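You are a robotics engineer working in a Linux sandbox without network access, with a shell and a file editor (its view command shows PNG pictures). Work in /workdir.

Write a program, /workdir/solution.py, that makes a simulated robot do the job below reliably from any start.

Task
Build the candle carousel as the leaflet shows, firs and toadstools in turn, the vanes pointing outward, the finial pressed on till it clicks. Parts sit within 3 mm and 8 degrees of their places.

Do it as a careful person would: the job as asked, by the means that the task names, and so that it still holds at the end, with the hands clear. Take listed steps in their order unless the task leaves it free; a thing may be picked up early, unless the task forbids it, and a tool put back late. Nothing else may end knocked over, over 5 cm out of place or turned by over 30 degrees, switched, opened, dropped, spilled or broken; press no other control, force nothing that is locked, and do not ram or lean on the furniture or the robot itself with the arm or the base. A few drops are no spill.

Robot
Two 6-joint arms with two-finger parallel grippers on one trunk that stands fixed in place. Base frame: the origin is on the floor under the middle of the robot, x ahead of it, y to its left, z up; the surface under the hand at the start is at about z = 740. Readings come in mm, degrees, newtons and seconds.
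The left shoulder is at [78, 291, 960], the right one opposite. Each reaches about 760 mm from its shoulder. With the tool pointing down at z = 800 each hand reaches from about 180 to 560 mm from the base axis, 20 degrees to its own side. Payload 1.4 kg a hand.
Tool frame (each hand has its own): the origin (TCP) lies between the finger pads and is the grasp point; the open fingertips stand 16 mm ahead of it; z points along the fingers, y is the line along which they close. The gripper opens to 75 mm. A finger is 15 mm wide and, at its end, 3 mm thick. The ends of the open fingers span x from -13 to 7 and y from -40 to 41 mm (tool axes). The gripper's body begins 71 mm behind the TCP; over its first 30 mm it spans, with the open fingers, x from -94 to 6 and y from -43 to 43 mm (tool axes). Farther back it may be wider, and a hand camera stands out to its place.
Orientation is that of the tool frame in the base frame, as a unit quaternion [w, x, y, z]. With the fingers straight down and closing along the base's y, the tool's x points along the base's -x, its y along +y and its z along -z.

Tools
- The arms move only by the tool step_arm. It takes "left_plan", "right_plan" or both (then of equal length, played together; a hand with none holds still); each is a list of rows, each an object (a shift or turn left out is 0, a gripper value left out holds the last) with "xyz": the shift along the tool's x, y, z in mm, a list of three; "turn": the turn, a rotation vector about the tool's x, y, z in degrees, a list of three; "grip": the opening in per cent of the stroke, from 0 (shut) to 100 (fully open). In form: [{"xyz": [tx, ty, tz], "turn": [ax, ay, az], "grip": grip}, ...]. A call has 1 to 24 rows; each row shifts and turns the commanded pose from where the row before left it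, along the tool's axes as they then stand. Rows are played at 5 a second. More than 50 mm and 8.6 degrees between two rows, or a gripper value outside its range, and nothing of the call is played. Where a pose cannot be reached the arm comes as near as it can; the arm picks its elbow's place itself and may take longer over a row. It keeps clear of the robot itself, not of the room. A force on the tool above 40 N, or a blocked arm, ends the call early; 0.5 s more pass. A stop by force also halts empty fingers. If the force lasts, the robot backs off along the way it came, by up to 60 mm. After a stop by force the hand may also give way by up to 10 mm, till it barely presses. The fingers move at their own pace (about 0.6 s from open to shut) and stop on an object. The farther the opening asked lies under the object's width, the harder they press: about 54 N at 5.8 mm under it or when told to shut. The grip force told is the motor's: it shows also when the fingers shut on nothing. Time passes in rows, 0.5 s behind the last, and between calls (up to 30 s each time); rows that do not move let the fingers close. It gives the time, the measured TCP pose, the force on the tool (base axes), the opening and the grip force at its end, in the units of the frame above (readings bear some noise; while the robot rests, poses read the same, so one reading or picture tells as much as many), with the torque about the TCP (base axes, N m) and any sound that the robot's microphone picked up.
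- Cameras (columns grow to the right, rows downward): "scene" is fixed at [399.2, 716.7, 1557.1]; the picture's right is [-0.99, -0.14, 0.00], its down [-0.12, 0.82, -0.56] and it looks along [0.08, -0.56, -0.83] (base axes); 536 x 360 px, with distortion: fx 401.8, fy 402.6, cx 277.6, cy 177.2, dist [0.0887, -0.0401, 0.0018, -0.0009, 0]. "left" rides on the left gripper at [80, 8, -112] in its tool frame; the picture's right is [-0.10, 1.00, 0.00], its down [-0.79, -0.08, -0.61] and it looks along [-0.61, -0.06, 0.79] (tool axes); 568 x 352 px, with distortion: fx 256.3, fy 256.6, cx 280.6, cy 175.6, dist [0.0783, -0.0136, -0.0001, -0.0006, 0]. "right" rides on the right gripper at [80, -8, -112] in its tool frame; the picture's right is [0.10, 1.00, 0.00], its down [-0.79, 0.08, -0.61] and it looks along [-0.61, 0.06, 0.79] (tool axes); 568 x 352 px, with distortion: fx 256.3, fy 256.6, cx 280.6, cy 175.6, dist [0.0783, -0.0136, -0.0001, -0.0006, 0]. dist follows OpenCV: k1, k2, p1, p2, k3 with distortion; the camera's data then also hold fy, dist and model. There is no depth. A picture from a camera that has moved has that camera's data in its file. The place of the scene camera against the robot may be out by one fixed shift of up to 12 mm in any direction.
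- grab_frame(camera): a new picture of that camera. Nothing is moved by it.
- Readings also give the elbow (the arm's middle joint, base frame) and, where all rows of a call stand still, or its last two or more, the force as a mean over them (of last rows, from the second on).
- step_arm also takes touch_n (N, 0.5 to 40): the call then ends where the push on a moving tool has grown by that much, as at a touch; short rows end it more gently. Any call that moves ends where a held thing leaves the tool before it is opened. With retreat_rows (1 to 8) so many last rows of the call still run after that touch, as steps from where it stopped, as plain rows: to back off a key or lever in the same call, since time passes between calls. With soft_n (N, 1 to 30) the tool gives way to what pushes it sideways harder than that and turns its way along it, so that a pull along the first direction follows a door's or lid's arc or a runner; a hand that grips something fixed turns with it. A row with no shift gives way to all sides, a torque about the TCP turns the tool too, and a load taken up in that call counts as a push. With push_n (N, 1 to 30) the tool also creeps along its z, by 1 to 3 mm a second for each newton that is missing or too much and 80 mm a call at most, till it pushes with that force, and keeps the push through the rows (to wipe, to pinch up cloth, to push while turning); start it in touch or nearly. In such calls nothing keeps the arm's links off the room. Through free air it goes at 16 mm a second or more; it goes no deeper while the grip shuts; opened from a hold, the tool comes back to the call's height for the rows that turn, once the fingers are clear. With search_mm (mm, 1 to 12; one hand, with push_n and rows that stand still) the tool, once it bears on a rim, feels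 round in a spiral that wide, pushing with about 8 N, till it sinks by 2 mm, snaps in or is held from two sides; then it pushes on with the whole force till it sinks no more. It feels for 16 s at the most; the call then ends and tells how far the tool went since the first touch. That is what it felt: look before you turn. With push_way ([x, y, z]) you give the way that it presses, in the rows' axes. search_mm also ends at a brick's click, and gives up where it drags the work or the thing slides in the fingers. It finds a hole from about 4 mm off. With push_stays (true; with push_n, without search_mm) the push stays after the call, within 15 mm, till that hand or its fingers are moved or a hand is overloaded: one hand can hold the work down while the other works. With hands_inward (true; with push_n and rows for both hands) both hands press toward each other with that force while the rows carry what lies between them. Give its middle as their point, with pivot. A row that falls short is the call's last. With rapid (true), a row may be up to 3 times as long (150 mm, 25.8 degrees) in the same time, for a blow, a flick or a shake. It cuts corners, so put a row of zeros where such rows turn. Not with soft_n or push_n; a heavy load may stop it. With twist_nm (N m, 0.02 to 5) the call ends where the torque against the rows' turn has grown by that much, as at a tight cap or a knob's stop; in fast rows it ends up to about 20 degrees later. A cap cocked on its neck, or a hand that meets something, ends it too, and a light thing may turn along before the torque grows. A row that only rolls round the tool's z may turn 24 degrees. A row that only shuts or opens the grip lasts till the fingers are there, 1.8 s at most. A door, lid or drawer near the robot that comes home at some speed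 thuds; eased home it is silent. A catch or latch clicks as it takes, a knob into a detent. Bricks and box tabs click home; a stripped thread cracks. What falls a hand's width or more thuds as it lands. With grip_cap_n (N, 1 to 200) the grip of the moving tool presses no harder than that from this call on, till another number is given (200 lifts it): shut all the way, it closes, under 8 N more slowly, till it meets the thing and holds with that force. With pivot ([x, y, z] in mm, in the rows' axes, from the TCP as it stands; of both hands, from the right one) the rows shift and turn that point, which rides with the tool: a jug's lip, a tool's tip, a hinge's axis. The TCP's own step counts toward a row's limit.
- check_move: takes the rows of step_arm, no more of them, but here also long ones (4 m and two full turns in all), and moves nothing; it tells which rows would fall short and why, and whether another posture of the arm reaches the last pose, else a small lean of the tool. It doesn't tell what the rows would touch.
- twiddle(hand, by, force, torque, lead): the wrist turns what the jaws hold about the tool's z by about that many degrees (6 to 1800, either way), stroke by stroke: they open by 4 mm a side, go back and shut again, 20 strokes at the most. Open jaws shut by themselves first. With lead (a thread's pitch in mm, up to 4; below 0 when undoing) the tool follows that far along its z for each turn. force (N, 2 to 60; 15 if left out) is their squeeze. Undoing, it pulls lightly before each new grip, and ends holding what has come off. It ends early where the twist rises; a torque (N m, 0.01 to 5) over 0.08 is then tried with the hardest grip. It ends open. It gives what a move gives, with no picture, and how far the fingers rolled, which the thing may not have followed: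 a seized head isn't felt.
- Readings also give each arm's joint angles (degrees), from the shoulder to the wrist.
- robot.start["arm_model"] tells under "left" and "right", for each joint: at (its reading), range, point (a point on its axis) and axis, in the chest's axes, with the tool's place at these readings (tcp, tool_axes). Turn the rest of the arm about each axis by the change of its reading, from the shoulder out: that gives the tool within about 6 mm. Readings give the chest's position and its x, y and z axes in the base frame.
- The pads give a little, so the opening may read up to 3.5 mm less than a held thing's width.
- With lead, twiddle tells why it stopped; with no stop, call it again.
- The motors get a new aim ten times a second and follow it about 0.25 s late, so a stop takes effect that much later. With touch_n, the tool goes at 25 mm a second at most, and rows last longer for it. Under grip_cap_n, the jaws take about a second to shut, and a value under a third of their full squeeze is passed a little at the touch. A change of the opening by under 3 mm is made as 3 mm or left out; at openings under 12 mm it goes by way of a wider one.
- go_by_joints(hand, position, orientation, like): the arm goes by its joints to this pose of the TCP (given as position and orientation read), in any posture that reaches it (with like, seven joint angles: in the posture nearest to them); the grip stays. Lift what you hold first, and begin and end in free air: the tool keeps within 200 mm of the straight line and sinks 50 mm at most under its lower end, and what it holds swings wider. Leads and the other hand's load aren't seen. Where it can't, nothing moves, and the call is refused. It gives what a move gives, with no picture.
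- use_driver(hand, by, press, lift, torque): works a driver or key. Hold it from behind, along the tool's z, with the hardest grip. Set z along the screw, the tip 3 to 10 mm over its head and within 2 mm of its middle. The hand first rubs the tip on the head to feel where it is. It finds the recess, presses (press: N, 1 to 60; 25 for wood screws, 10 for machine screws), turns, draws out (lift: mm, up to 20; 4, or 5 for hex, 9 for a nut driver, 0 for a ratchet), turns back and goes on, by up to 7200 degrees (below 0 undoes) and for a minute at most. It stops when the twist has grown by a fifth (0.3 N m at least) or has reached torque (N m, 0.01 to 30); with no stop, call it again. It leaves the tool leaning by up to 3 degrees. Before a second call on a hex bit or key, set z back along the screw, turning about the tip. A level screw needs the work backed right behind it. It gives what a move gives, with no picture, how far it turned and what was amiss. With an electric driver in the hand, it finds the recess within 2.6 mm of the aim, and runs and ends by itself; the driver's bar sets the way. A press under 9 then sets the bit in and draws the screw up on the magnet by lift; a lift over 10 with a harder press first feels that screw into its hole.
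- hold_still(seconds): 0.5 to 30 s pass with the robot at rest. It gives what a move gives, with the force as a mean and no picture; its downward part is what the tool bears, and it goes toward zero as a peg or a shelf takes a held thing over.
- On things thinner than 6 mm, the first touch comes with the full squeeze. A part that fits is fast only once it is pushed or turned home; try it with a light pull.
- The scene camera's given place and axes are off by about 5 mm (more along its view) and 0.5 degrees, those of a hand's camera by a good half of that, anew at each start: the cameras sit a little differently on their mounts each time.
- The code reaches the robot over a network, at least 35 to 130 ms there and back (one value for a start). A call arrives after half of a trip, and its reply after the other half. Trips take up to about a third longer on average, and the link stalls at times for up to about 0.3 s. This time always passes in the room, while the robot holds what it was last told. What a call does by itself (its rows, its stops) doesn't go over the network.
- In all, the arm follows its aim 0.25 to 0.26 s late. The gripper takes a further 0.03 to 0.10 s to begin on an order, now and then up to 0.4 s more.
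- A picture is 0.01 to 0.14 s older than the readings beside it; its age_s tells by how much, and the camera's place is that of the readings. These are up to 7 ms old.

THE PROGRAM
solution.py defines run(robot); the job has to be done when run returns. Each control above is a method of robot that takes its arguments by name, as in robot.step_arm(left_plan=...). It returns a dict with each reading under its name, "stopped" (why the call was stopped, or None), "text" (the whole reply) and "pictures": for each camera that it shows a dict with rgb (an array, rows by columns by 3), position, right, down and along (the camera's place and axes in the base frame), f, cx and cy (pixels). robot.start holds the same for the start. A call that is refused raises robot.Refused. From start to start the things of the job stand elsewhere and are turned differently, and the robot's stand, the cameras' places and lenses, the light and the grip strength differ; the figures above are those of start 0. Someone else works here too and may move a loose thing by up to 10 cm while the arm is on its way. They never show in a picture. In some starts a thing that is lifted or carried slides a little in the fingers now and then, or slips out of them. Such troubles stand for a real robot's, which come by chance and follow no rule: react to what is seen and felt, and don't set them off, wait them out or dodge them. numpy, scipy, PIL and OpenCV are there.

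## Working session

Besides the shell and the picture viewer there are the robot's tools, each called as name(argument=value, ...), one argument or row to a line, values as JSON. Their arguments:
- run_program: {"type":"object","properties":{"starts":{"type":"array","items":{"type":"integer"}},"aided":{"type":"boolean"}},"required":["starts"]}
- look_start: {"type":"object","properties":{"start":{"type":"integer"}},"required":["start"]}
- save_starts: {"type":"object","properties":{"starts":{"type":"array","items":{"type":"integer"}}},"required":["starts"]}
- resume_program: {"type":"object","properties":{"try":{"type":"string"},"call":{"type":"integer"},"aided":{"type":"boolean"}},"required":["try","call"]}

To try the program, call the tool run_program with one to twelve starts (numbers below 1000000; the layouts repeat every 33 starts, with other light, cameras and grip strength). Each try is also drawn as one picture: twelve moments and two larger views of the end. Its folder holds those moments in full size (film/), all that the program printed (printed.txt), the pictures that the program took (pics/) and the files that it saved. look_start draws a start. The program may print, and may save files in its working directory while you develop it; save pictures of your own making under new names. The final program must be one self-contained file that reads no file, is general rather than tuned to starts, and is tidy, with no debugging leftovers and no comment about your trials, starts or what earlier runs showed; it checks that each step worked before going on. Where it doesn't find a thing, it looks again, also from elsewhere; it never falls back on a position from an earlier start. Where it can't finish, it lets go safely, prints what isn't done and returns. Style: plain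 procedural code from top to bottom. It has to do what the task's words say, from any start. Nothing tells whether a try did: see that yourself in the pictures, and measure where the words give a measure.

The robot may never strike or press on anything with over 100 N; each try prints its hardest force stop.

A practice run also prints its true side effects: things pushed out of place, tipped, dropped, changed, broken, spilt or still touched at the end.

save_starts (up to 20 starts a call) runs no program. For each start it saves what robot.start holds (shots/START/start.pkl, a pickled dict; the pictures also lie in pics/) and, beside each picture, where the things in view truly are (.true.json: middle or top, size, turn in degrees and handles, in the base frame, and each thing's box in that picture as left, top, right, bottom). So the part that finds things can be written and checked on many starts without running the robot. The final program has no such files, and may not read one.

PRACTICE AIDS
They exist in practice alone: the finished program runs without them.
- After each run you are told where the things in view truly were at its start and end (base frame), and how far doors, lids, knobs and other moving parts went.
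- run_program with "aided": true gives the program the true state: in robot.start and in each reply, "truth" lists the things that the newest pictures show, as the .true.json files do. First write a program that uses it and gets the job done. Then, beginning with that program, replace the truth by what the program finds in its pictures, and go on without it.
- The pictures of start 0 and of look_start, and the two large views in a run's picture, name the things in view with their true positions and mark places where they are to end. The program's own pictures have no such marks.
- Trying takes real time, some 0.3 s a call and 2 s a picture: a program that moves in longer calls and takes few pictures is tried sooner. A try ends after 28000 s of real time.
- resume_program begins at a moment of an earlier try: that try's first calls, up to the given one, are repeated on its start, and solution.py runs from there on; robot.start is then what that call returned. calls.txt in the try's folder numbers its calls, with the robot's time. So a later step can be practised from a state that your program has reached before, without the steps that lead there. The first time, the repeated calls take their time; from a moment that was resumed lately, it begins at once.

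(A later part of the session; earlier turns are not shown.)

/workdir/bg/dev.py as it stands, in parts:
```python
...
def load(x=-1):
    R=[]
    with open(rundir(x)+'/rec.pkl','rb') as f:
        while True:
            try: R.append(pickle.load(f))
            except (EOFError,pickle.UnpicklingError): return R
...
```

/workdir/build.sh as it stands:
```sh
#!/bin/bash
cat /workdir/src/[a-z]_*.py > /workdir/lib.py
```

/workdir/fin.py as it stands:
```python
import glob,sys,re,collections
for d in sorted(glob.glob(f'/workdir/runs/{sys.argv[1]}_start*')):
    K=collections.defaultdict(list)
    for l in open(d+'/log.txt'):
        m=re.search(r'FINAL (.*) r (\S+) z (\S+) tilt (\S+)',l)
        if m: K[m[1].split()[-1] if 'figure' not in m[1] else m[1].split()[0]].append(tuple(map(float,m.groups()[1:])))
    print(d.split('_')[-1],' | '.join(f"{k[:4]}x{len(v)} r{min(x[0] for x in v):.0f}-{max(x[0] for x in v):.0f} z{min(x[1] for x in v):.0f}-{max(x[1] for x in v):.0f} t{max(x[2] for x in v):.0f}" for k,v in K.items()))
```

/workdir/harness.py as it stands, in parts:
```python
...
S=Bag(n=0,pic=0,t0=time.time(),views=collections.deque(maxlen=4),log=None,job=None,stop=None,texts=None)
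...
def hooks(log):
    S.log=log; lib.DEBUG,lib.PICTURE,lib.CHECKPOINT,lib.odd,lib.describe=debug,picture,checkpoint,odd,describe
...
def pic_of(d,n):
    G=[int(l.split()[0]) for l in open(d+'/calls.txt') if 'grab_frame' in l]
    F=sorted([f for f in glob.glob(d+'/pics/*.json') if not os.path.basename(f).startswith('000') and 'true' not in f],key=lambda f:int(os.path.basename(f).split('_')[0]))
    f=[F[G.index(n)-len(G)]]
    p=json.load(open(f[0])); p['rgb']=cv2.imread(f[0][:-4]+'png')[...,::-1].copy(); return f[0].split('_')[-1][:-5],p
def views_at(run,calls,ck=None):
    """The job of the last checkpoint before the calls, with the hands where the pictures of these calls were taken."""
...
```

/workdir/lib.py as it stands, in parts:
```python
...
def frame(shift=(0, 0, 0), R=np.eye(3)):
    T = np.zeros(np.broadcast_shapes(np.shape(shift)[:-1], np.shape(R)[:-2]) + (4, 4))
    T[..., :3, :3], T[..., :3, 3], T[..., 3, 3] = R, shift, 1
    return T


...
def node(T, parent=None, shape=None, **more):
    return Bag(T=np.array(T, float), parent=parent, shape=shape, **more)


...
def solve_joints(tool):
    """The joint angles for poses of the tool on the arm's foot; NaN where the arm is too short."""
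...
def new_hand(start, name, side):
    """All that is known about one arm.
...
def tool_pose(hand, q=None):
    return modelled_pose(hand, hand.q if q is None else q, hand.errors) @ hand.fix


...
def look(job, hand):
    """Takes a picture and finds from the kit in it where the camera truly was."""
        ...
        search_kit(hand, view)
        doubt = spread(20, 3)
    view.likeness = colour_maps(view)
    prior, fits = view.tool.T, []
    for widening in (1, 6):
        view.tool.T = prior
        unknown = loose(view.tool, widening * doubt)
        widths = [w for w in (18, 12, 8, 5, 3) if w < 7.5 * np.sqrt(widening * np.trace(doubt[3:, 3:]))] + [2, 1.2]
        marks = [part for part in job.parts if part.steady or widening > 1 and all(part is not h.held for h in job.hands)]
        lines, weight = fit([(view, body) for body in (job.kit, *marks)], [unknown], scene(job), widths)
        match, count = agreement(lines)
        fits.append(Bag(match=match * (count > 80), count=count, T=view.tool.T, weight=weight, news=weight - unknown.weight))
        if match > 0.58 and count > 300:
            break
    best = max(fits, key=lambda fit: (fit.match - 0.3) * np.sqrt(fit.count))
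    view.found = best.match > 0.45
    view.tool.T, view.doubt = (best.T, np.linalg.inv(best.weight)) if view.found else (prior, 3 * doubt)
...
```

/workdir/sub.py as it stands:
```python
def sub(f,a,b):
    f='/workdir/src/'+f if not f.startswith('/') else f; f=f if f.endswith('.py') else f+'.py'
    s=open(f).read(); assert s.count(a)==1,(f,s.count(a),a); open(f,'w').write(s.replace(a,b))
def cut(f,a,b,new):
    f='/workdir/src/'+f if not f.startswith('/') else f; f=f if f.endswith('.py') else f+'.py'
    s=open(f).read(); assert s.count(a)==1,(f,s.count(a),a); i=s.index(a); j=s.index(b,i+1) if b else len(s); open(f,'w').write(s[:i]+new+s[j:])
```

```bash
cd /workdir && python3 fin.py 036; grep -h -E "SHIFT|upright|CRASH" runs/036_start*/log.txt | cut -c1-150; cat src/a_base.py src/b_models.py
```

```text
start217 hubx1 r1-1 z162-162 t0 | vanex3 r63-63 z162-163 t3 | firx2 r33-33 z62-62 t0 | candx4 r76-76 z49-49 t0 | turnx1 r1-1 z83-83 t0 | toadx2 r32-33 z54-55 t0 | beamx1 r1-1 z117-117 t0 | pillx2 r68-68 z65-65 t0
start218 hubx1 r2-2 z162-162 t0 | vanex3 r62-64 z162-163 t4 | firx2 r32-34 z62-62 t0 | candx4 r76-76 z49-49 t0 | turnx1 r1-1 z83-83 t0 | toadx2 r33-33 z54-55 t0 | beamx1 r1-1 z117-117 t0 | pillx2 r68-68 z65-65 t0
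start219 hubx1 r1-1 z162-162 t0 | vanex3 r62-63 z162-163 t4 | firx2 r32-33 z62-62 t0 | candx4 r76-76 z49-49 t0 | turnx1 r0-0 z83-83 t0 | toadx2 r33-34 z54-55 t0 | beamx1 r1-1 z117-117 t0 | pillx2 r68-68 z65-65 t0
start220 hubx1 r0-0 z162-162 t0 | vanex3 r63-64 z162-162 t3 | firx2 r32-33 z62-62 t0 | candx4 r76-76 z49-49 t0 | turnx1 r0-0 z83-83 t0 | toadx2 r32-33 z54-54 t0 | beamx1 r0-0 z117-117 t0 | pillx2 r68-68 z65-65 t0
start221 hubx1 r1-1 z162-162 t1 | vanex3 r62-63 z162-163 t4 | firx2 r32-33 z62-62 t0 | candx4 r76-76 z49-49 t0 | turnx1 r1-1 z83-83 t0 | toadx2 r33-33 z54-55 t0 | beamx1 r1-1 z117-117 t0 | pillx2 r68-68 z65-65 t0
start222 hubx1 r1-1 z162-162 t0 | vanex3 r62-63 z162-163 t4 | firx2 r33-34 z62-62 t0 | candx4 r76-76 z49-49 t0 | turnx1 r0-0 z83-83 t0 | toadx2 r33-33 z54-55 t0 | beamx1 r0-0 z117-117 t0 | pillx2 r68-68 z65-65 t0
start224 hubx1 r1-1 z162-162 t0 | vanex3 r62-63 z162-162 t3 | firx2 r32-33 z62-62 t0 | candx4 r76-76 z49-49 t0 | turnx1 r1-1 z83-83 t0 | toadx2 r32-33 z54-54 t0 | beamx1 r1-1 z117-117 t0 | pillx2 r68-68 z65-65 t0
 935 SHIFT right [8.1 -5.6 0. 0. 0. 1.4] 166
 938 SHIFT right [13.5 -12.7 0. 0. 0. 1.9] 203
 941 SHIFT right [13.4 -10.1 0. 0. 0. 1.8] 188
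 989 SHIFT right [-14.8 10.7 0. 0. 0. -1.4] 275
 991 SHIFT right [-11.2 8.9 0. 0. 0. -1.3] 237
 993 SHIFT right [-6.7 9.2 0. 0. 0. -2. ] 255
"""Builds the candle carousel with two arms and their hand cameras.

All poses are 4 x 4 matrices in the kit's frame: its origin is on the mat under the middle of the carousel's base,
x points away from the robot and z up. Lengths are in mm and angles in degrees.
"""
import cv2
import numpy as np
from scipy.spatial import ConvexHull, cKDTree
from scipy.spatial.transform import Rotation

X, Y, UP = np.eye(3)
RANDOM = np.random.default_rng(0)


class Bag:
    """A plain record of named values."""

    def __init__(self, **values):
        vars(self).update(values)


class Setback(Exception):
    """A step that didn't work. The job goes on from the state that it left."""


# ---------------------------------------------------------------- poses

def norm(v):
    return np.linalg.norm(v, axis=-1)


def unit(v):
    v = np.asarray(v, float)
    return v / np.maximum(norm(v), 1e-12)[..., None]


def angle(a, b):
    return np.degrees(np.arccos(np.clip((unit(a) * unit(b)).sum(-1), -1, 1)))


def frame(shift=(0, 0, 0), R=np.eye(3)):
    T = np.zeros(np.broadcast_shapes(np.shape(shift)[:-1], np.shape(R)[:-2]) + (4, 4))
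    T[..., :3, :3], T[..., :3, 3], T[..., 3, 3] = R, shift, 1
    return T


def turn(vector):
    """The pure rotation about a rotation vector."""
    vector = np.array(vector, float)
    R = Rotation.from_rotvec(vector.reshape(-1, 3), degrees=True).as_matrix()
    return frame(R=R.reshape(vector.shape + (3,)))


def tilt(a, b):
    """The least rotation that takes one direction to another."""
    return turn(unit(np.cross(a, b)) * angle(a, b)[..., None])


def spin(degrees, axis=UP):
    return turn(np.multiply.outer(degrees, axis))


def turn_vector(T):
    return Rotation.from_matrix(T[..., :3, :3].reshape(-1, 3, 3)).as_rotvec(degrees=True).reshape(T.shape[:-2] + (3,))


def inv(T):
    R = np.swapaxes(T[..., :3, :3], -1, -2)
    return frame(-(R @ T[..., :3, 3:])[..., 0], R)


def apply(T, points):
    points = np.asarray(points, float)
    if points.ndim == 1:
        return T[..., :3, :3] @ points + T[..., :3, 3]
    return points @ np.swapaxes(T[..., :3, :3], -1, -2) + T[..., None, :3, 3]


def nudged(T, step, pivot=(0, 0, 0)):
    """The pose shifted and turned by a six-vector in the outer axes, about one of its own points."""
    centre = apply(T, pivot)
    return frame(centre + step[..., :3]) @ turn(step[..., 3:]) @ frame(-centre) @ T


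def offset(T, goal, pivot=(0, 0, 0)):
    """The six-vector that nudges a pose onto a goal."""
    return np.concatenate([apply(goal, pivot) - apply(T, pivot), turn_vector(goal @ inv(T))], -1)


def grid(*values):
    """All combinations of the values, one array for each."""
    return [a.ravel() for a in np.meshgrid(*values, indexing='ij')]


# ---------------------------------------------------------------- shapes
# A shape has convex solids, for hiding and collisions, and samples of its edges, for matching with pictures.
# An edge sample is a row: point, tangent, the normals of the faces to its left and right, their materials,
# whether it shows from the front too, and its length.

WOOD, MAT, RED, GREEN, WHITE, GOLD, DARK, ANY, PALE, BRIGHT = range(10)


def ring(radius, count, z=0, phase=0):
    a = np.radians(phase) + np.arange(count) * 2 * np.pi / count
    return np.c_[radius * np.cos(a), radius * np.sin(a), np.full(count, float(z))]


def rectangle(length, width):
    return np.array([(-length, -width), (length, -width), (length, width), (-length, width)]) / 2


def pieces_along(length, step):
    return max(1, int(round(length / step)))


def edge(a, b, normals, materials, shows, step):
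    count = pieces_along(norm(b - a), step)
    rest = np.r_[unit(b - a), np.ravel(normals), materials, shows, norm(b - a) / count]
    return np.c_[a + np.outer((np.arange(count) + 0.5) / count, b - a), np.tile(rest, (count, 1))]


def piece(edges=(), solids=()):
    return Bag(edges=np.concatenate([np.zeros((0, 16)), *edges]), solids=list(solids))


def lathe(profile, materials, step=1.5):
    """A turned body. The profile runs upward as (radius, height); materials has one entry for each band."""
    profile = np.array([(0, profile[0][1]), *profile, (0, profile[-1][1])], float)
    materials = np.broadcast_to(materials, len(profile) - 1)
    along = unit(np.diff(profile, axis=0))
    edges, solids = [], []

    def normals(band, count, phase=0):
        return ring(along[band, 1], count, -along[band, 0], phase)

    for k, ((r0, z0), (r1, z1)) in enumerate(zip(profile, profile[1:])):
        if k and r0:
            count = max(16, pieces_along(2 * np.pi * r0, step))
            shows = along[k] @ along[k - 1] < 0.75 or materials[k] != materials[k - 1]
            rest = np.tile([materials[k], materials[k - 1], shows, 2 * np.pi * r0 / count], (count, 1))
            edges.append(np.c_[ring(r0, count, z0), ring(1, count, 0, 90), normals(k, count), normals(k - 1, count), rest])
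        if z1 > z0:
            length = np.hypot(r1 - r0, z1 - z0)
            count = pieces_along(length, step)
            rest = np.c_[ring(along[k, 0], 40, along[k, 1]), normals(k, 40, -4.5), normals(k, 40, 4.5),
                         np.tile([materials[k], materials[k], 0, length / count], (40, 1))]
            for share in (np.arange(count) + 0.5) / count:
                edges.append(np.c_[ring(r0 + share * (r1 - r0), 40, z0 + share * (z1 - z0)), rest])
            sides = 12 if max(r0, r1) < 20 else 24
            solids.append(np.r_[ring(r0, sides, z0), ring(r1, sides, z1)])
    return piece(edges, solids)


def prism(outline, z0, z1, top=WOOD, side=WOOD, step=2.0):
    """An upright prism over a convex outline that runs anticlockwise."""
    low, high = (np.c_[np.asarray(outline)[:, :2], np.full(len(outline), z)] for z in (z0, z1))
    out = np.cross(unit(low - np.roll(low, 1, 0)), UP)
    edges = []
    for k in range(len(low)):
        edges += [edge(high[k - 1], high[k], (UP, out[k]), (top, side), 1, step),
                  edge(low[k - 1], low[k], (out[k], -UP), (side, top), 1, step),
                  edge(low[k - 1], high[k - 1], (out[k - 1], out[k]), (side, side), out[k - 1] @ out[k] < 0.6, step)]
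    return piece(edges, [np.r_[low, high]])


def loft(sections, material, step=1.5):
    """A body through convex cross-sections that run anticlockwise as seen from the last one."""
    here = np.array(sections, float)
    ahead = np.roll(here, -1, 1)
    sides = unit(np.cross(ahead[1:] - here[:-1], here[1:] - ahead[:-1]))
    end = np.broadcast_to(unit(np.cross(here[0, 1] - here[0, 0], here[0, 2] - here[0, 1])), sides[:1].shape)
    faces = np.concatenate([-end, sides, end])
    edges = []
    for i, k in np.ndindex(here.shape[:2]):
        edges.append(edge(here[i, k], ahead[i, k], (faces[i + 1, k], faces[i, k]), (material, material), 0, step))
        if i:
            edges.append(edge(here[i - 1, k], here[i, k], (faces[i, k - 1], faces[i, k]), (material, material), 0, step))
    return piece(edges, [np.r_[a, b] for a, b in zip(here, here[1:])])


def patch(outline, z, inside, outside, facing=1):
    """A hole or a print in a level face that looks up (1) or down (-1)."""
    corners = np.c_[np.asarray(outline)[::facing, :2], np.full(len(outline), z)]
    return piece([edge(corners[k - 1], corners[k], [facing * UP] * 2, (inside, outside), 1, 1.2)
                  for k in range(len(corners))])


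def hole(diameter, z, outside=WOOD, facing=1):
    return patch(ring(diameter / 2 / np.cos(np.pi / 16), 16), z, DARK, outside, facing)


def placed(body, T):
    edges = body.edges.copy()
    edges[:, :3] = apply(T, edges[:, :3])
    edges[:, 3:12] = (edges[:, 3:12].reshape(-1, 3, 3) @ T[:3, :3].T).reshape(-1, 9)
    return Bag(edges=edges, solids=[apply(T, solid) for solid in body.solids])


def at(x, y, z=0):
    return frame((x, y, z))


def block(xs, ys, zs):
    return np.transpose(grid(xs, ys, zs)).astype(float)


def skin(solids, step=2.5):
    """Points about so far apart on the surface of solids."""
    faces = np.concatenate([solid[ConvexHull(solid).simplices] for solid in solids])
    area = norm(np.cross(faces[:, 1] - faces[:, 0], faces[:, 2] - faces[:, 0])) / 2
    faces = np.repeat(faces, np.ceil(4 * area / step ** 2).astype(int), axis=0)
    points = np.r_[np.concatenate(solids), np.einsum('nk,nkj->nj', RANDOM.dirichlet([1, 1, 1], len(faces)), faces)]
    return points[np.unique(np.round(points / step), axis=0, return_index=True)[1]]


def shape(*pieces, flat=()):
    """Joins pieces into one shape; those under flat add their edges only."""
    solids = [solid for p in pieces for solid in p.solids]
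    hulls = [np.unique(ConvexHull(solid).equations.round(4), axis=0) for solid in solids]
    most = max(map(len, hulls))
    middles = np.array([(solid.min(0) + solid.max(0)) / 2 for solid in solids])
    corners = np.concatenate(solids)
    centre = (corners.min(0) + corners.max(0)) / 2
    return Bag(edges=np.concatenate([p.edges for p in (*pieces, *flat)]), solids=solids, skin=skin(solids),
               planes=np.array([hull[np.arange(most) % len(hull)] for hull in hulls]), middles=middles,
               radii=np.array([norm(solid - middle).max() for solid, middle in zip(solids, middles)]),
               corners=corners[ConvexHull(corners).vertices], middle=centre, radius=norm(corners - centre).max())


def gap_to(body, points):
    """About how far the nearest of the points is outside a shape."""
    points = points[norm(points - body.middle) < body.radius + 10]
    return (body.planes[..., :3] @ points.T + body.planes[..., 3:]).max(1).min(initial=10)


# ---------------------------------------------------------------- the kit, its parts and the grippers

TABLE_Z = -9.0
MAT_X, MAT_Y = (-213.3, 115.6), (-399.6, 399.6)
BASE_TOP = 17.7
CUPS = ring(76.15, 4, 0, 45)
PILLAR_HOLES = [at(0, -68), at(0, 68)]
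FIGURE_RACK = [at(-63.3, y) for y in (184, 238, 292, 346)]
VANE_BLOCKS = [at(x, y) for x in (-63.3, 2.7, 68.7) for y in (-165.2, -285.2)]
CANDLE_RACK = [at(-163.3, y) for y in (-75, -25, 25, 75)]
PILLAR_RACK = [at(36.7, y, 1) for y in (297, 353)]
SPINDLE_BLOCK = at(36.7, 200)


def kit_shape():
    cup = [lathe([(10.35, BASE_TOP), (10.35, 29.7)], GOLD), hole(13.9, 29.7, GOLD)]
    vane_block = [prism(rectangle(20, 20), 0, 14), patch(rectangle(6.1, 6.1), 14, DARK, WOOD)]
    return shape(
        prism(ring(95.3 / np.cos(np.pi / 8), 8, 0, 22.5), 0, BASE_TOP, WOOD, ANY),
        lathe([(7.8, BASE_TOP), (7.8, 29.6)], GOLD), hole(5.4, 29.6, GOLD),
        *[placed(p, frame(place)) for p in cup for place in CUPS],
        *[placed(hole(7.6, BASE_TOP), T) for T in PILLAR_HOLES],
        *[placed(prism(rectangle(10, 50), 0, 5), spin(a) @ at(101, 0)) for a in (0, 90, 180, 270)],
        placed(prism(rectangle(24.2, 210), 0, 10), at(-63.3, 265)), *[placed(hole(6.1, 10), T) for T in FIGURE_RACK],
        placed(prism(rectangle(40, 40), 0, 20), SPINDLE_BLOCK), placed(hole(6.3, 20), SPINDLE_BLOCK),
        placed(prism(rectangle(28, 200), 0, 10), at(-163.3, 0)), placed(lathe([(2.5, 0), (2.5, 12)], WOOD), at(-153.3, -190)),
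        placed(prism(rectangle(26.2, 90), 0, 14), at(36.7, 325)),
        *[placed(p, T) for p in vane_block for T in VANE_BLOCKS],
        flat=[prism(block(MAT_X, MAT_Y, 0)[[0, 2, 3, 1]], TABLE_Z, 0, MAT, ANY, step=4)])


def turntable_shape():
    profile = [(1.3, 0), (2.87, 2), (2.87, 26), (48, 26), (48, 33.8), (8.8, 33.8), (6.9, 40),
               (6.9, 80.2), (4.4, 85), (2.87, 85), (2.87, 148), (1.3, 150)]
    return shape(lathe(profile, [GOLD] * 3 + [RED, RED, WHITE] + [WOOD] * 4 + [GOLD] * 3),
                 *[placed(hole(5.6, 33.8, WHITE), frame(place)) for place in ring(33, 4)])


def fir_shape():
    profile = [(2, 0), (2.66, 1), (2.66, 7.5), (5.8, 7.5), (5.8, 18.1), (12.2, 18.1), (6.9, 30.2), (10.2, 30.2),
               (5, 41.2), (7.7, 41.2), (0.4, 54.4)]
    return shape(lathe(profile, [ANY] * 5 + [GREEN] * 7))


def toadstool_shape():
    profile = [(2, 0), (2.66, 1), (2.66, 7.4), (7, 7.4), (6.9, 27.5), (12.4, 27.5), (12.4, 30.2), (11.4, 32),
               (9.3, 36), (5.3, 38.8), (0.5, 40)]
    return shape(lathe(profile, [ANY] * 3 + [WHITE] * 2 + [RED] * 7))


def pillar_shape():
    return shape(lathe([(2.5, 0), (3.4, 1), (3.4, 13), (8.5, 13), (8.5, 24.6), (5.6, 31), (7.3, 45), (7.55, 60),
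                        (7.3, 77), (5.5, 92), (7.95, 98.2), (7.95, 107.7), (2.88, 107.7), (2.88, 118.8),
                        (2.2, 119.8)], WOOD))


def candle_shape():
    return shape(lathe([(5.9, 0), (6.9, 1.5), (6.9, 56), (1.1, 64)], RED))


def beam_shape():
    half = np.array([(78, -9), (81, -6), (81, 6), (78, 9)])
    holes = [placed(hole(diameter, z, RED, facing), at(x, 0))
             for x, diameter in ((-68, 6.25), (0, 7.2), (68, 6.25)) for z, facing in ((9, 1), (0, -1))]
    return shape(prism(np.r_[half, -half], 0, 9, RED, RED), *holes)


def hub_shape():
    profile = [(7, 0), (7, 12), (37, 12), (37, 24), (7, 24), (5, 40), (2.6, 40), (2.6, 47), (1.9, 48)]
    socket = patch(rectangle(6.16, 6.16), 24, DARK, WOOD)
    return shape(lathe(profile, [WOOD, WOOD, RED, RED] + [WOOD] * 6),
                 *[placed(socket, spin(a) @ at(28, 0)) for a in range(0, 360, 60)])


BLADE = at(0, 0, 20.15) @ spin(25.2, X)


def vane_shape():
    half = np.array([(5.8, -4.4), (24.1, -11.1), (66, -18), (73.1, -11)])
    blade = prism(np.r_[half, [(75, 0)], half[::-1] * (1, -1)], -0.95, 0.95, WOOD, ANY)
    star = ring(8, 10, 0, 90) * np.tile([1, 0.47], 5)[:, None] + 56 * X
    peg = loft([np.c_[rectangle(side, side), [z] * 4] for side, z in ((3.9, 2), (5.9, 3.3), (5.9, 13.4))], WOOD, 1)
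    prints = [patch(star, 0.95 * facing, RED, WOOD, facing) for facing in (1, -1)]
    return shape(peg, prism(rectangle(11.5, 11.5), 13.4, 27, step=1), *[placed(p, BLADE) for p in (blade, *prints)])


BALL = 9.6


def finial_shape():
    a = np.linspace(-np.arcsin(BALL / 11.7), 1.48, 16)
    return shape(lathe(11.7 * np.c_[np.cos(a), np.sin(a) - np.sin(a[0])], GOLD), hole(5.7, 0, GOLD, -1))


def finger_shape(side):
    """One finger in the tool's frame with the gripper shut."""
    sections = [[(far, side * inner, z), (7.8, side * inner, z), (7.8, side * outer, z),
                 (far, side * (inner + 2.5), z)][::side]
                for z, far, inner, outer in ((-55.5, -78.8, 1.9, 24.3), (-36, -51.3, 2.7, 16.5),
                                             (-12.9, -29.4, 0.7, 6.8), (13.6, -4.6, -0.45, 2.15))]
    return shape(loft(sections, DARK), piece(solids=[block((-97, 8), (0, side * 28), (-72, -55))]))


def palm_shape(body):
    """The gripper's body, the wrist and the camera on its stalk, in the tool's frame."""
    wrist = np.r_[ring(36, 8, -200), ring(36, 8, -100)] - 44 * X
    camera = [block((-20, 80), (-16, 16), (-136, -116)), block((72, 104), (-24, 24), (-138, -106))]
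    return shape(piece(solids=[*body.solids, wrist, *camera]))


KIT = kit_shape()
SHAPES = dict(turntable=turntable_shape(), fir=fir_shape(), toadstool=toadstool_shape(), pillar=pillar_shape(),
              candle=candle_shape(), beam=beam_shape(), hub=hub_shape(), vane=vane_shape(), finial=finial_shape())
COUNTS = dict(turntable=1, fir=2, toadstool=2, pillar=2, candle=4, beam=1, hub=1, vane=6, finial=1)
FINGERS = {side: finger_shape(side) for side in (-1, 1)}
BODY = shape(piece(solids=[block((-97, 8), (-52, 52), (-101, -65))]))
PALM = palm_shape(BODY)
STAND = shape(piece(solids=[block((-90, 163), (-420, 420), (800, 858))]))
```

```bash
cd /workdir && d=$(dirname $(grep -l SHIFT runs/036_start*/log.txt)); echo $d; awk '{n=($1=="."?$2:$1); if (n+0>=918 && n+0<=1000) print}' $d/log.txt | grep -E "look right|SHIFT|fetch|deliver|SETBACK|reached|line_up" | sed 's/[()]//g' | cut -c1-130
```

```text
runs/036_start220
. 918 look right [0.68, 1109] [-0.8 -0.1 -0.3 0. -0.2 -0. ]
. 921 look right [0.67, 1081] [-0.1 -0.2 -0.1 0. -0. 0. ]
. 924 look right [0.71, 180, 0.5, 934] [-0.9 6.7 0. -1. 0.8 0.1]
. 929 look right [0.78, 168, 0.73, 908] [-0.1 -0.4 0.4 -0. -0.1 0. ]
. 932 look right [0.8, 167, 0.73, 904] [0.1 -0.5 0.6 0.1 -0.1 0.1]
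 932 line_up [4.7 -1.8 2.9] [-0.3 0.7 -0.9]
. 935 look right [0.73, 162, 0.49, 912] [-1.7 0.9 -0.8 1.6 -2. 3.5]
 935 SHIFT right [8.1 -5.6 0. 0. 0. 1.4] 166
. 938 look right [0.47, 165, 0.49, 913] [1.3 0.4 -1.2 0.8 -0.3 2.1]
 938 SHIFT right [13.5 -12.7 0. 0. 0. 1.9] 203
. 941 look right [0.39, 172, 0.58, 928] [0.2 4.4 0.8 -2.4 0. -0.4]
 941 SHIFT right [13.4 -10.1 0. 0. 0. 1.8] 188
. 945 look right [0.36, 150, 0.58, 915] [-0.1 -1.7 0.9 0.7 -0.4 0.1]
. 949 look right [0.4, 156, 0.62, 919] [0. -0.6 -0.2 0.3 0. -0.2]
. 953 look right [0.4, 160, 0.63, 921] [0.8 -0.4 -0.1 0.5 -0.2 -0.3]
. 957 look right [0.41, 167, 0.63, 909] [0.8 0.5 0. 0.1 0.2 -0.4]
. 961 look right [0.41, 167, 0.63, 910] [0.1 -0.1 0. 0.1 -0. -0.1]
. 965 look right [0.39, 170, 0.63, 916] [-0.2 0.2 0.1 -0.2 0. -0.1]
. 969 look right [0.41, 167, 0.62, 908] [0.8 -0. 0. -0.2 0.3 -0.3]
 969 line_up [6.3 -0.7 3.4] [-2.6 -1.2 -0.3] [0.2 1.7 -1.1] [-1. 2.2 -1.7] [0.1 2.9 -1.8] [0.7 2.3 -1.8] [-0.6 -0.1 -3. ]
. 972 look right [0.42, 171, 0.64, 903] [-0.6 -0.2 0.1 0.1 -0.1 -0.1]
. 976 look right [0.38, 167, 0.53, 930] [-2.4 -2.9 -1. 1.6 -1.3 0.6]
. 980 look right [0.34, 191, 0.55, 1021] [-0.5 4.5 0.5 -1.4 -0.8 3. ]
 980 fetch vane right 21 42.0 None at[25.03 -3.25 24.54] w25.661853325237622 tilt40 [17. -323. 6.] 38
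 986 look right [0.12, 312, 0.12, 756] [0. 0. 0. 0. 0. 0.]
 986 SETBACK the vane is not where it was
. 989 look right [0.11, 992, 0.51, 1239] [-31.2 7.4 -1.8 -0.8 2.4 -8. ]
 989 SHIFT right [-14.8 10.7 0. 0. 0. -1.4] 275
. 991 look right [0.74, 901] [-5.2 -8.3 7.5 -0.6 0.4 -1.1]
 991 SHIFT right [-11.2 8.9 0. 0. 0. -1.3] 237
. 993 look right [0.29, 589, 0.76, 623] [0.2 -7.8 1. -0.8 0.3 -0. ]
 993 SHIFT right [-6.7 9.2 0. 0. 0. -2. ] 255
. 995 look right [0.85, 333] [1. -1.2 0.7 -0.3 0. 0.1]
 995 fetch vane left 27 37.0 None at[-6.78 -1.53 27.08] w19.296903721324703 tilt52 [121. -185. 2.] 36
```

```bash
cd /workdir && export OMP_NUM_THREADS=1 OPENBLAS_NUM_THREADS=1 && cat > e.py <<'E'
from sub import *
sub('f_look',"if part.steady or widening > 1 and all(part is not h.held for h in job.hands)]","if part.steady or widening > 1 and part.parent is None]")
E
python3 e.py; ./build.sh; cat > t.py <<'E'
from harness import *
hooks(sys.stdout)
d='/workdir/runs/036_start220'
G=[int(l.split()[1] if l[0]=='.' else l.split()[0]) for l in open(d+'/log.txt') if ' look right' in l]
G=[n for n in G if 914<=n<=995]
job,V=views_at(d,G)
E
python3 t.py | sed 's/[()]//g' | cut -c1-100
```

```text
 0 look right [0.06, 334, 0.1, 493] [0. 0. 0. 0. 0. 0.]
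 0 look right [0.08, 333, 0.12, 504] [0. 0. 0. 0. 0. 0.]
 0 look right [0.07, 331, 0.1, 495] [0. 0. 0. 0. 0. 0.]
 0 look right [0.11, 331, 0.15, 488] [0. 0. 0. 0. 0. 0.]
 0 look right [0.1, 330, 0.15, 485] [0. 0. 0. 0. 0. 0.]
 0 look right [0.09, 332, 0.15, 483] [0. 0. 0. 0. 0. 0.]
 0 look right [0.09, 333, 0.13, 478] [0. 0. 0. 0. 0. 0.]
 0 look right [0.1, 341, 0.14, 483] [0. 0. 0. 0. 0. 0.]
 0 look right [0.1, 341, 0.13, 486] [0. 0. 0. 0. 0. 0.]
 0 look right [0.1, 336, 0.14, 484] [0. 0. 0. 0. 0. 0.]
 0 look right [0.1, 337, 0.14, 487] [0. 0. 0. 0. 0. 0.]
 0 look right [0.1, 341, 0.14, 488] [0. 0. 0. 0. 0. 0.]
 0 look right [0.09, 338, 0.14, 487] [0. 0. 0. 0. 0. 0.]
 0 look right [0.09, 338, 0.14, 489] [0. 0. 0. 0. 0. 0.]
 0 look right [0.09, 342, 0.14, 488] [0. 0. 0. 0. 0. 0.]
 0 look right [0.07, 337, 0.14, 489] [0. 0. 0. 0. 0. 0.]
 0 look right [0.08, 338, 0.14, 498] [0. 0. 0. 0. 0. 0.]
 0 look right [0.08, 337, 0.13, 489] [0. 0. 0. 0. 0. 0.]
 0 look right [0.09, 341, 0.13, 492] [0. 0. 0. 0. 0. 0.]
 0 look right [0.03, 325, 0.06, 473] [0. 0. 0. 0. 0. 0.]
 0 look right [0.04, 329, 0.03, 491] [0. 0. 0. 0. 0. 0.]
 0 look right [0.02, 329, 0.02, 506] [0. 0. 0. 0. 0. 0.]
 0 look right [0.06, 335, 0.07, 496] [0. 0. 0. 0. 0. 0.]
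. 0 look right [0.84, 330] [-0.1 0.7 1.4 -0.5 0.2 0. ]
```

```bash
cd /workdir && export OMP_NUM_THREADS=1 OPENBLAS_NUM_THREADS=1 && cat > t.py <<'E'
from harness import *
hooks(sys.stdout)
d='/workdir/runs/036_start220'
G=[int(l.split()[1] if l[0]=='.' else l.split()[0]) for l in open(d+'/log.txt') if ' look right' in l]
G=[n for n in G if 914<=n<=995]
job,V=views_at(d,G[:1]); h=job.hands[1]
m=new_hand(pickle.load(open('/workdir/shots/0/start.pkl','rb')),'right',-1).mount
for n in G[1:]:
    name,p=pic_of(d,n); S.n=n
    cam=frame(p['position'],Rotation.from_matrix(np.transpose([p['right'],p['down'],p['along']])).as_matrix())
    h.q=h.aim=solve_joints(inv(h.foot)@cam@inv(m)); h.tool=node(tool_pose(h))
    job.robot=Bag(grab_frame=lambda camera:dict(pictures={camera:p})); look(job,h)
E
python3 t.py | sed 's/[()]//g' | cut -c1-100
```

```text
. 0 look right [0.67, 1332] [-1.4 -0.5 -0. -0.2 -0.8 -0.2]
. 918 look right [0.65, 1335] [-0.6 0. -0.3 0. -0.2 -0. ]
. 921 look right [0.63, 1337] [0.3 -0. 0. 0. 0.1 0. ]
. 924 look right [0.7, 110, 0.58, 360] [-0.3 2.5 -0.3 -0.7 0.5 0.1]
. 929 look right [0.74, 108, 0.56, 360] [0.1 -0.1 0.2 0. -0. -0. ]
. 932 look right [0.74, 109, 0.56, 359] [0.2 -0.3 0. 0. -0. 0.1]
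. 935 look right [0.63, 111, 0.45, 357] [-0.1 0. 0.1 -0.1 0. -0. ]
. 938 look right [0.59, 108, 0.36, 360] [-0.1 0. 0.1 -0. 0. -0.1]
. 941 look right [0.62, 110, 0.51, 358] [0.6 0.2 -0.3 -0. 0.1 -0. ]
. 945 look right [0.59, 116, 0.51, 358] [0.2 -0.2 -0. -0. 0. -0. ]
. 949 look right [0.58, 116, 0.51, 366] [-0.4 0.2 -0.1 -0. 0.1 -0. ]
. 953 look right [0.56, 117, 0.48, 369] [0.8 -0.3 0. 0. 0. 0.1]
. 957 look right [0.56, 121, 0.48, 363] [1.5 0.4 0. 0. -0. 0.2]
. 961 look right [0.56, 125, 0.48, 364] [0.1 -0.4 0.2 0. -0.1 0. ]
. 965 look right [0.56, 125, 0.49, 371] [-0.2 0.8 -0.4 -0.1 0.2 -0.1]
. 969 look right [0.6, 121, 0.5, 366] [0.7 0.3 -0.4 -0.2 0.3 -0.1]
. 972 look right [0.57, 120, 0.5, 371] [-0.6 0.1 -0. 0. -0.1 -0. ]
. 976 look right [0.5, 120, 0.37, 375] [-0.9 0.2 0. 0. -0.1 -0.1]
. 980 look right [0.57, 122, 0.49, 367] [-1.7 -1.8 0.4 0.4 -0.6 0.2]
. 986 look right [0.82, 367] [0.5 -0.1 2.4 -0.5 -0. 0.2]
. 989 look right [0.68, 648] [1. 3.6 0.1 -0.3 0.2 -0. ]
. 991 look right [0.61, 1081] [-0.4 -1.4 0.7 0.1 0. -0.2]
. 993 look right [0.79, 513] [-0.7 -0.2 -0.8 -0.1 -0.1 0.1]
. 995 look right [0.85, 330] [-0.1 1.5 0.2 -0.1 0.1 0.1]
```

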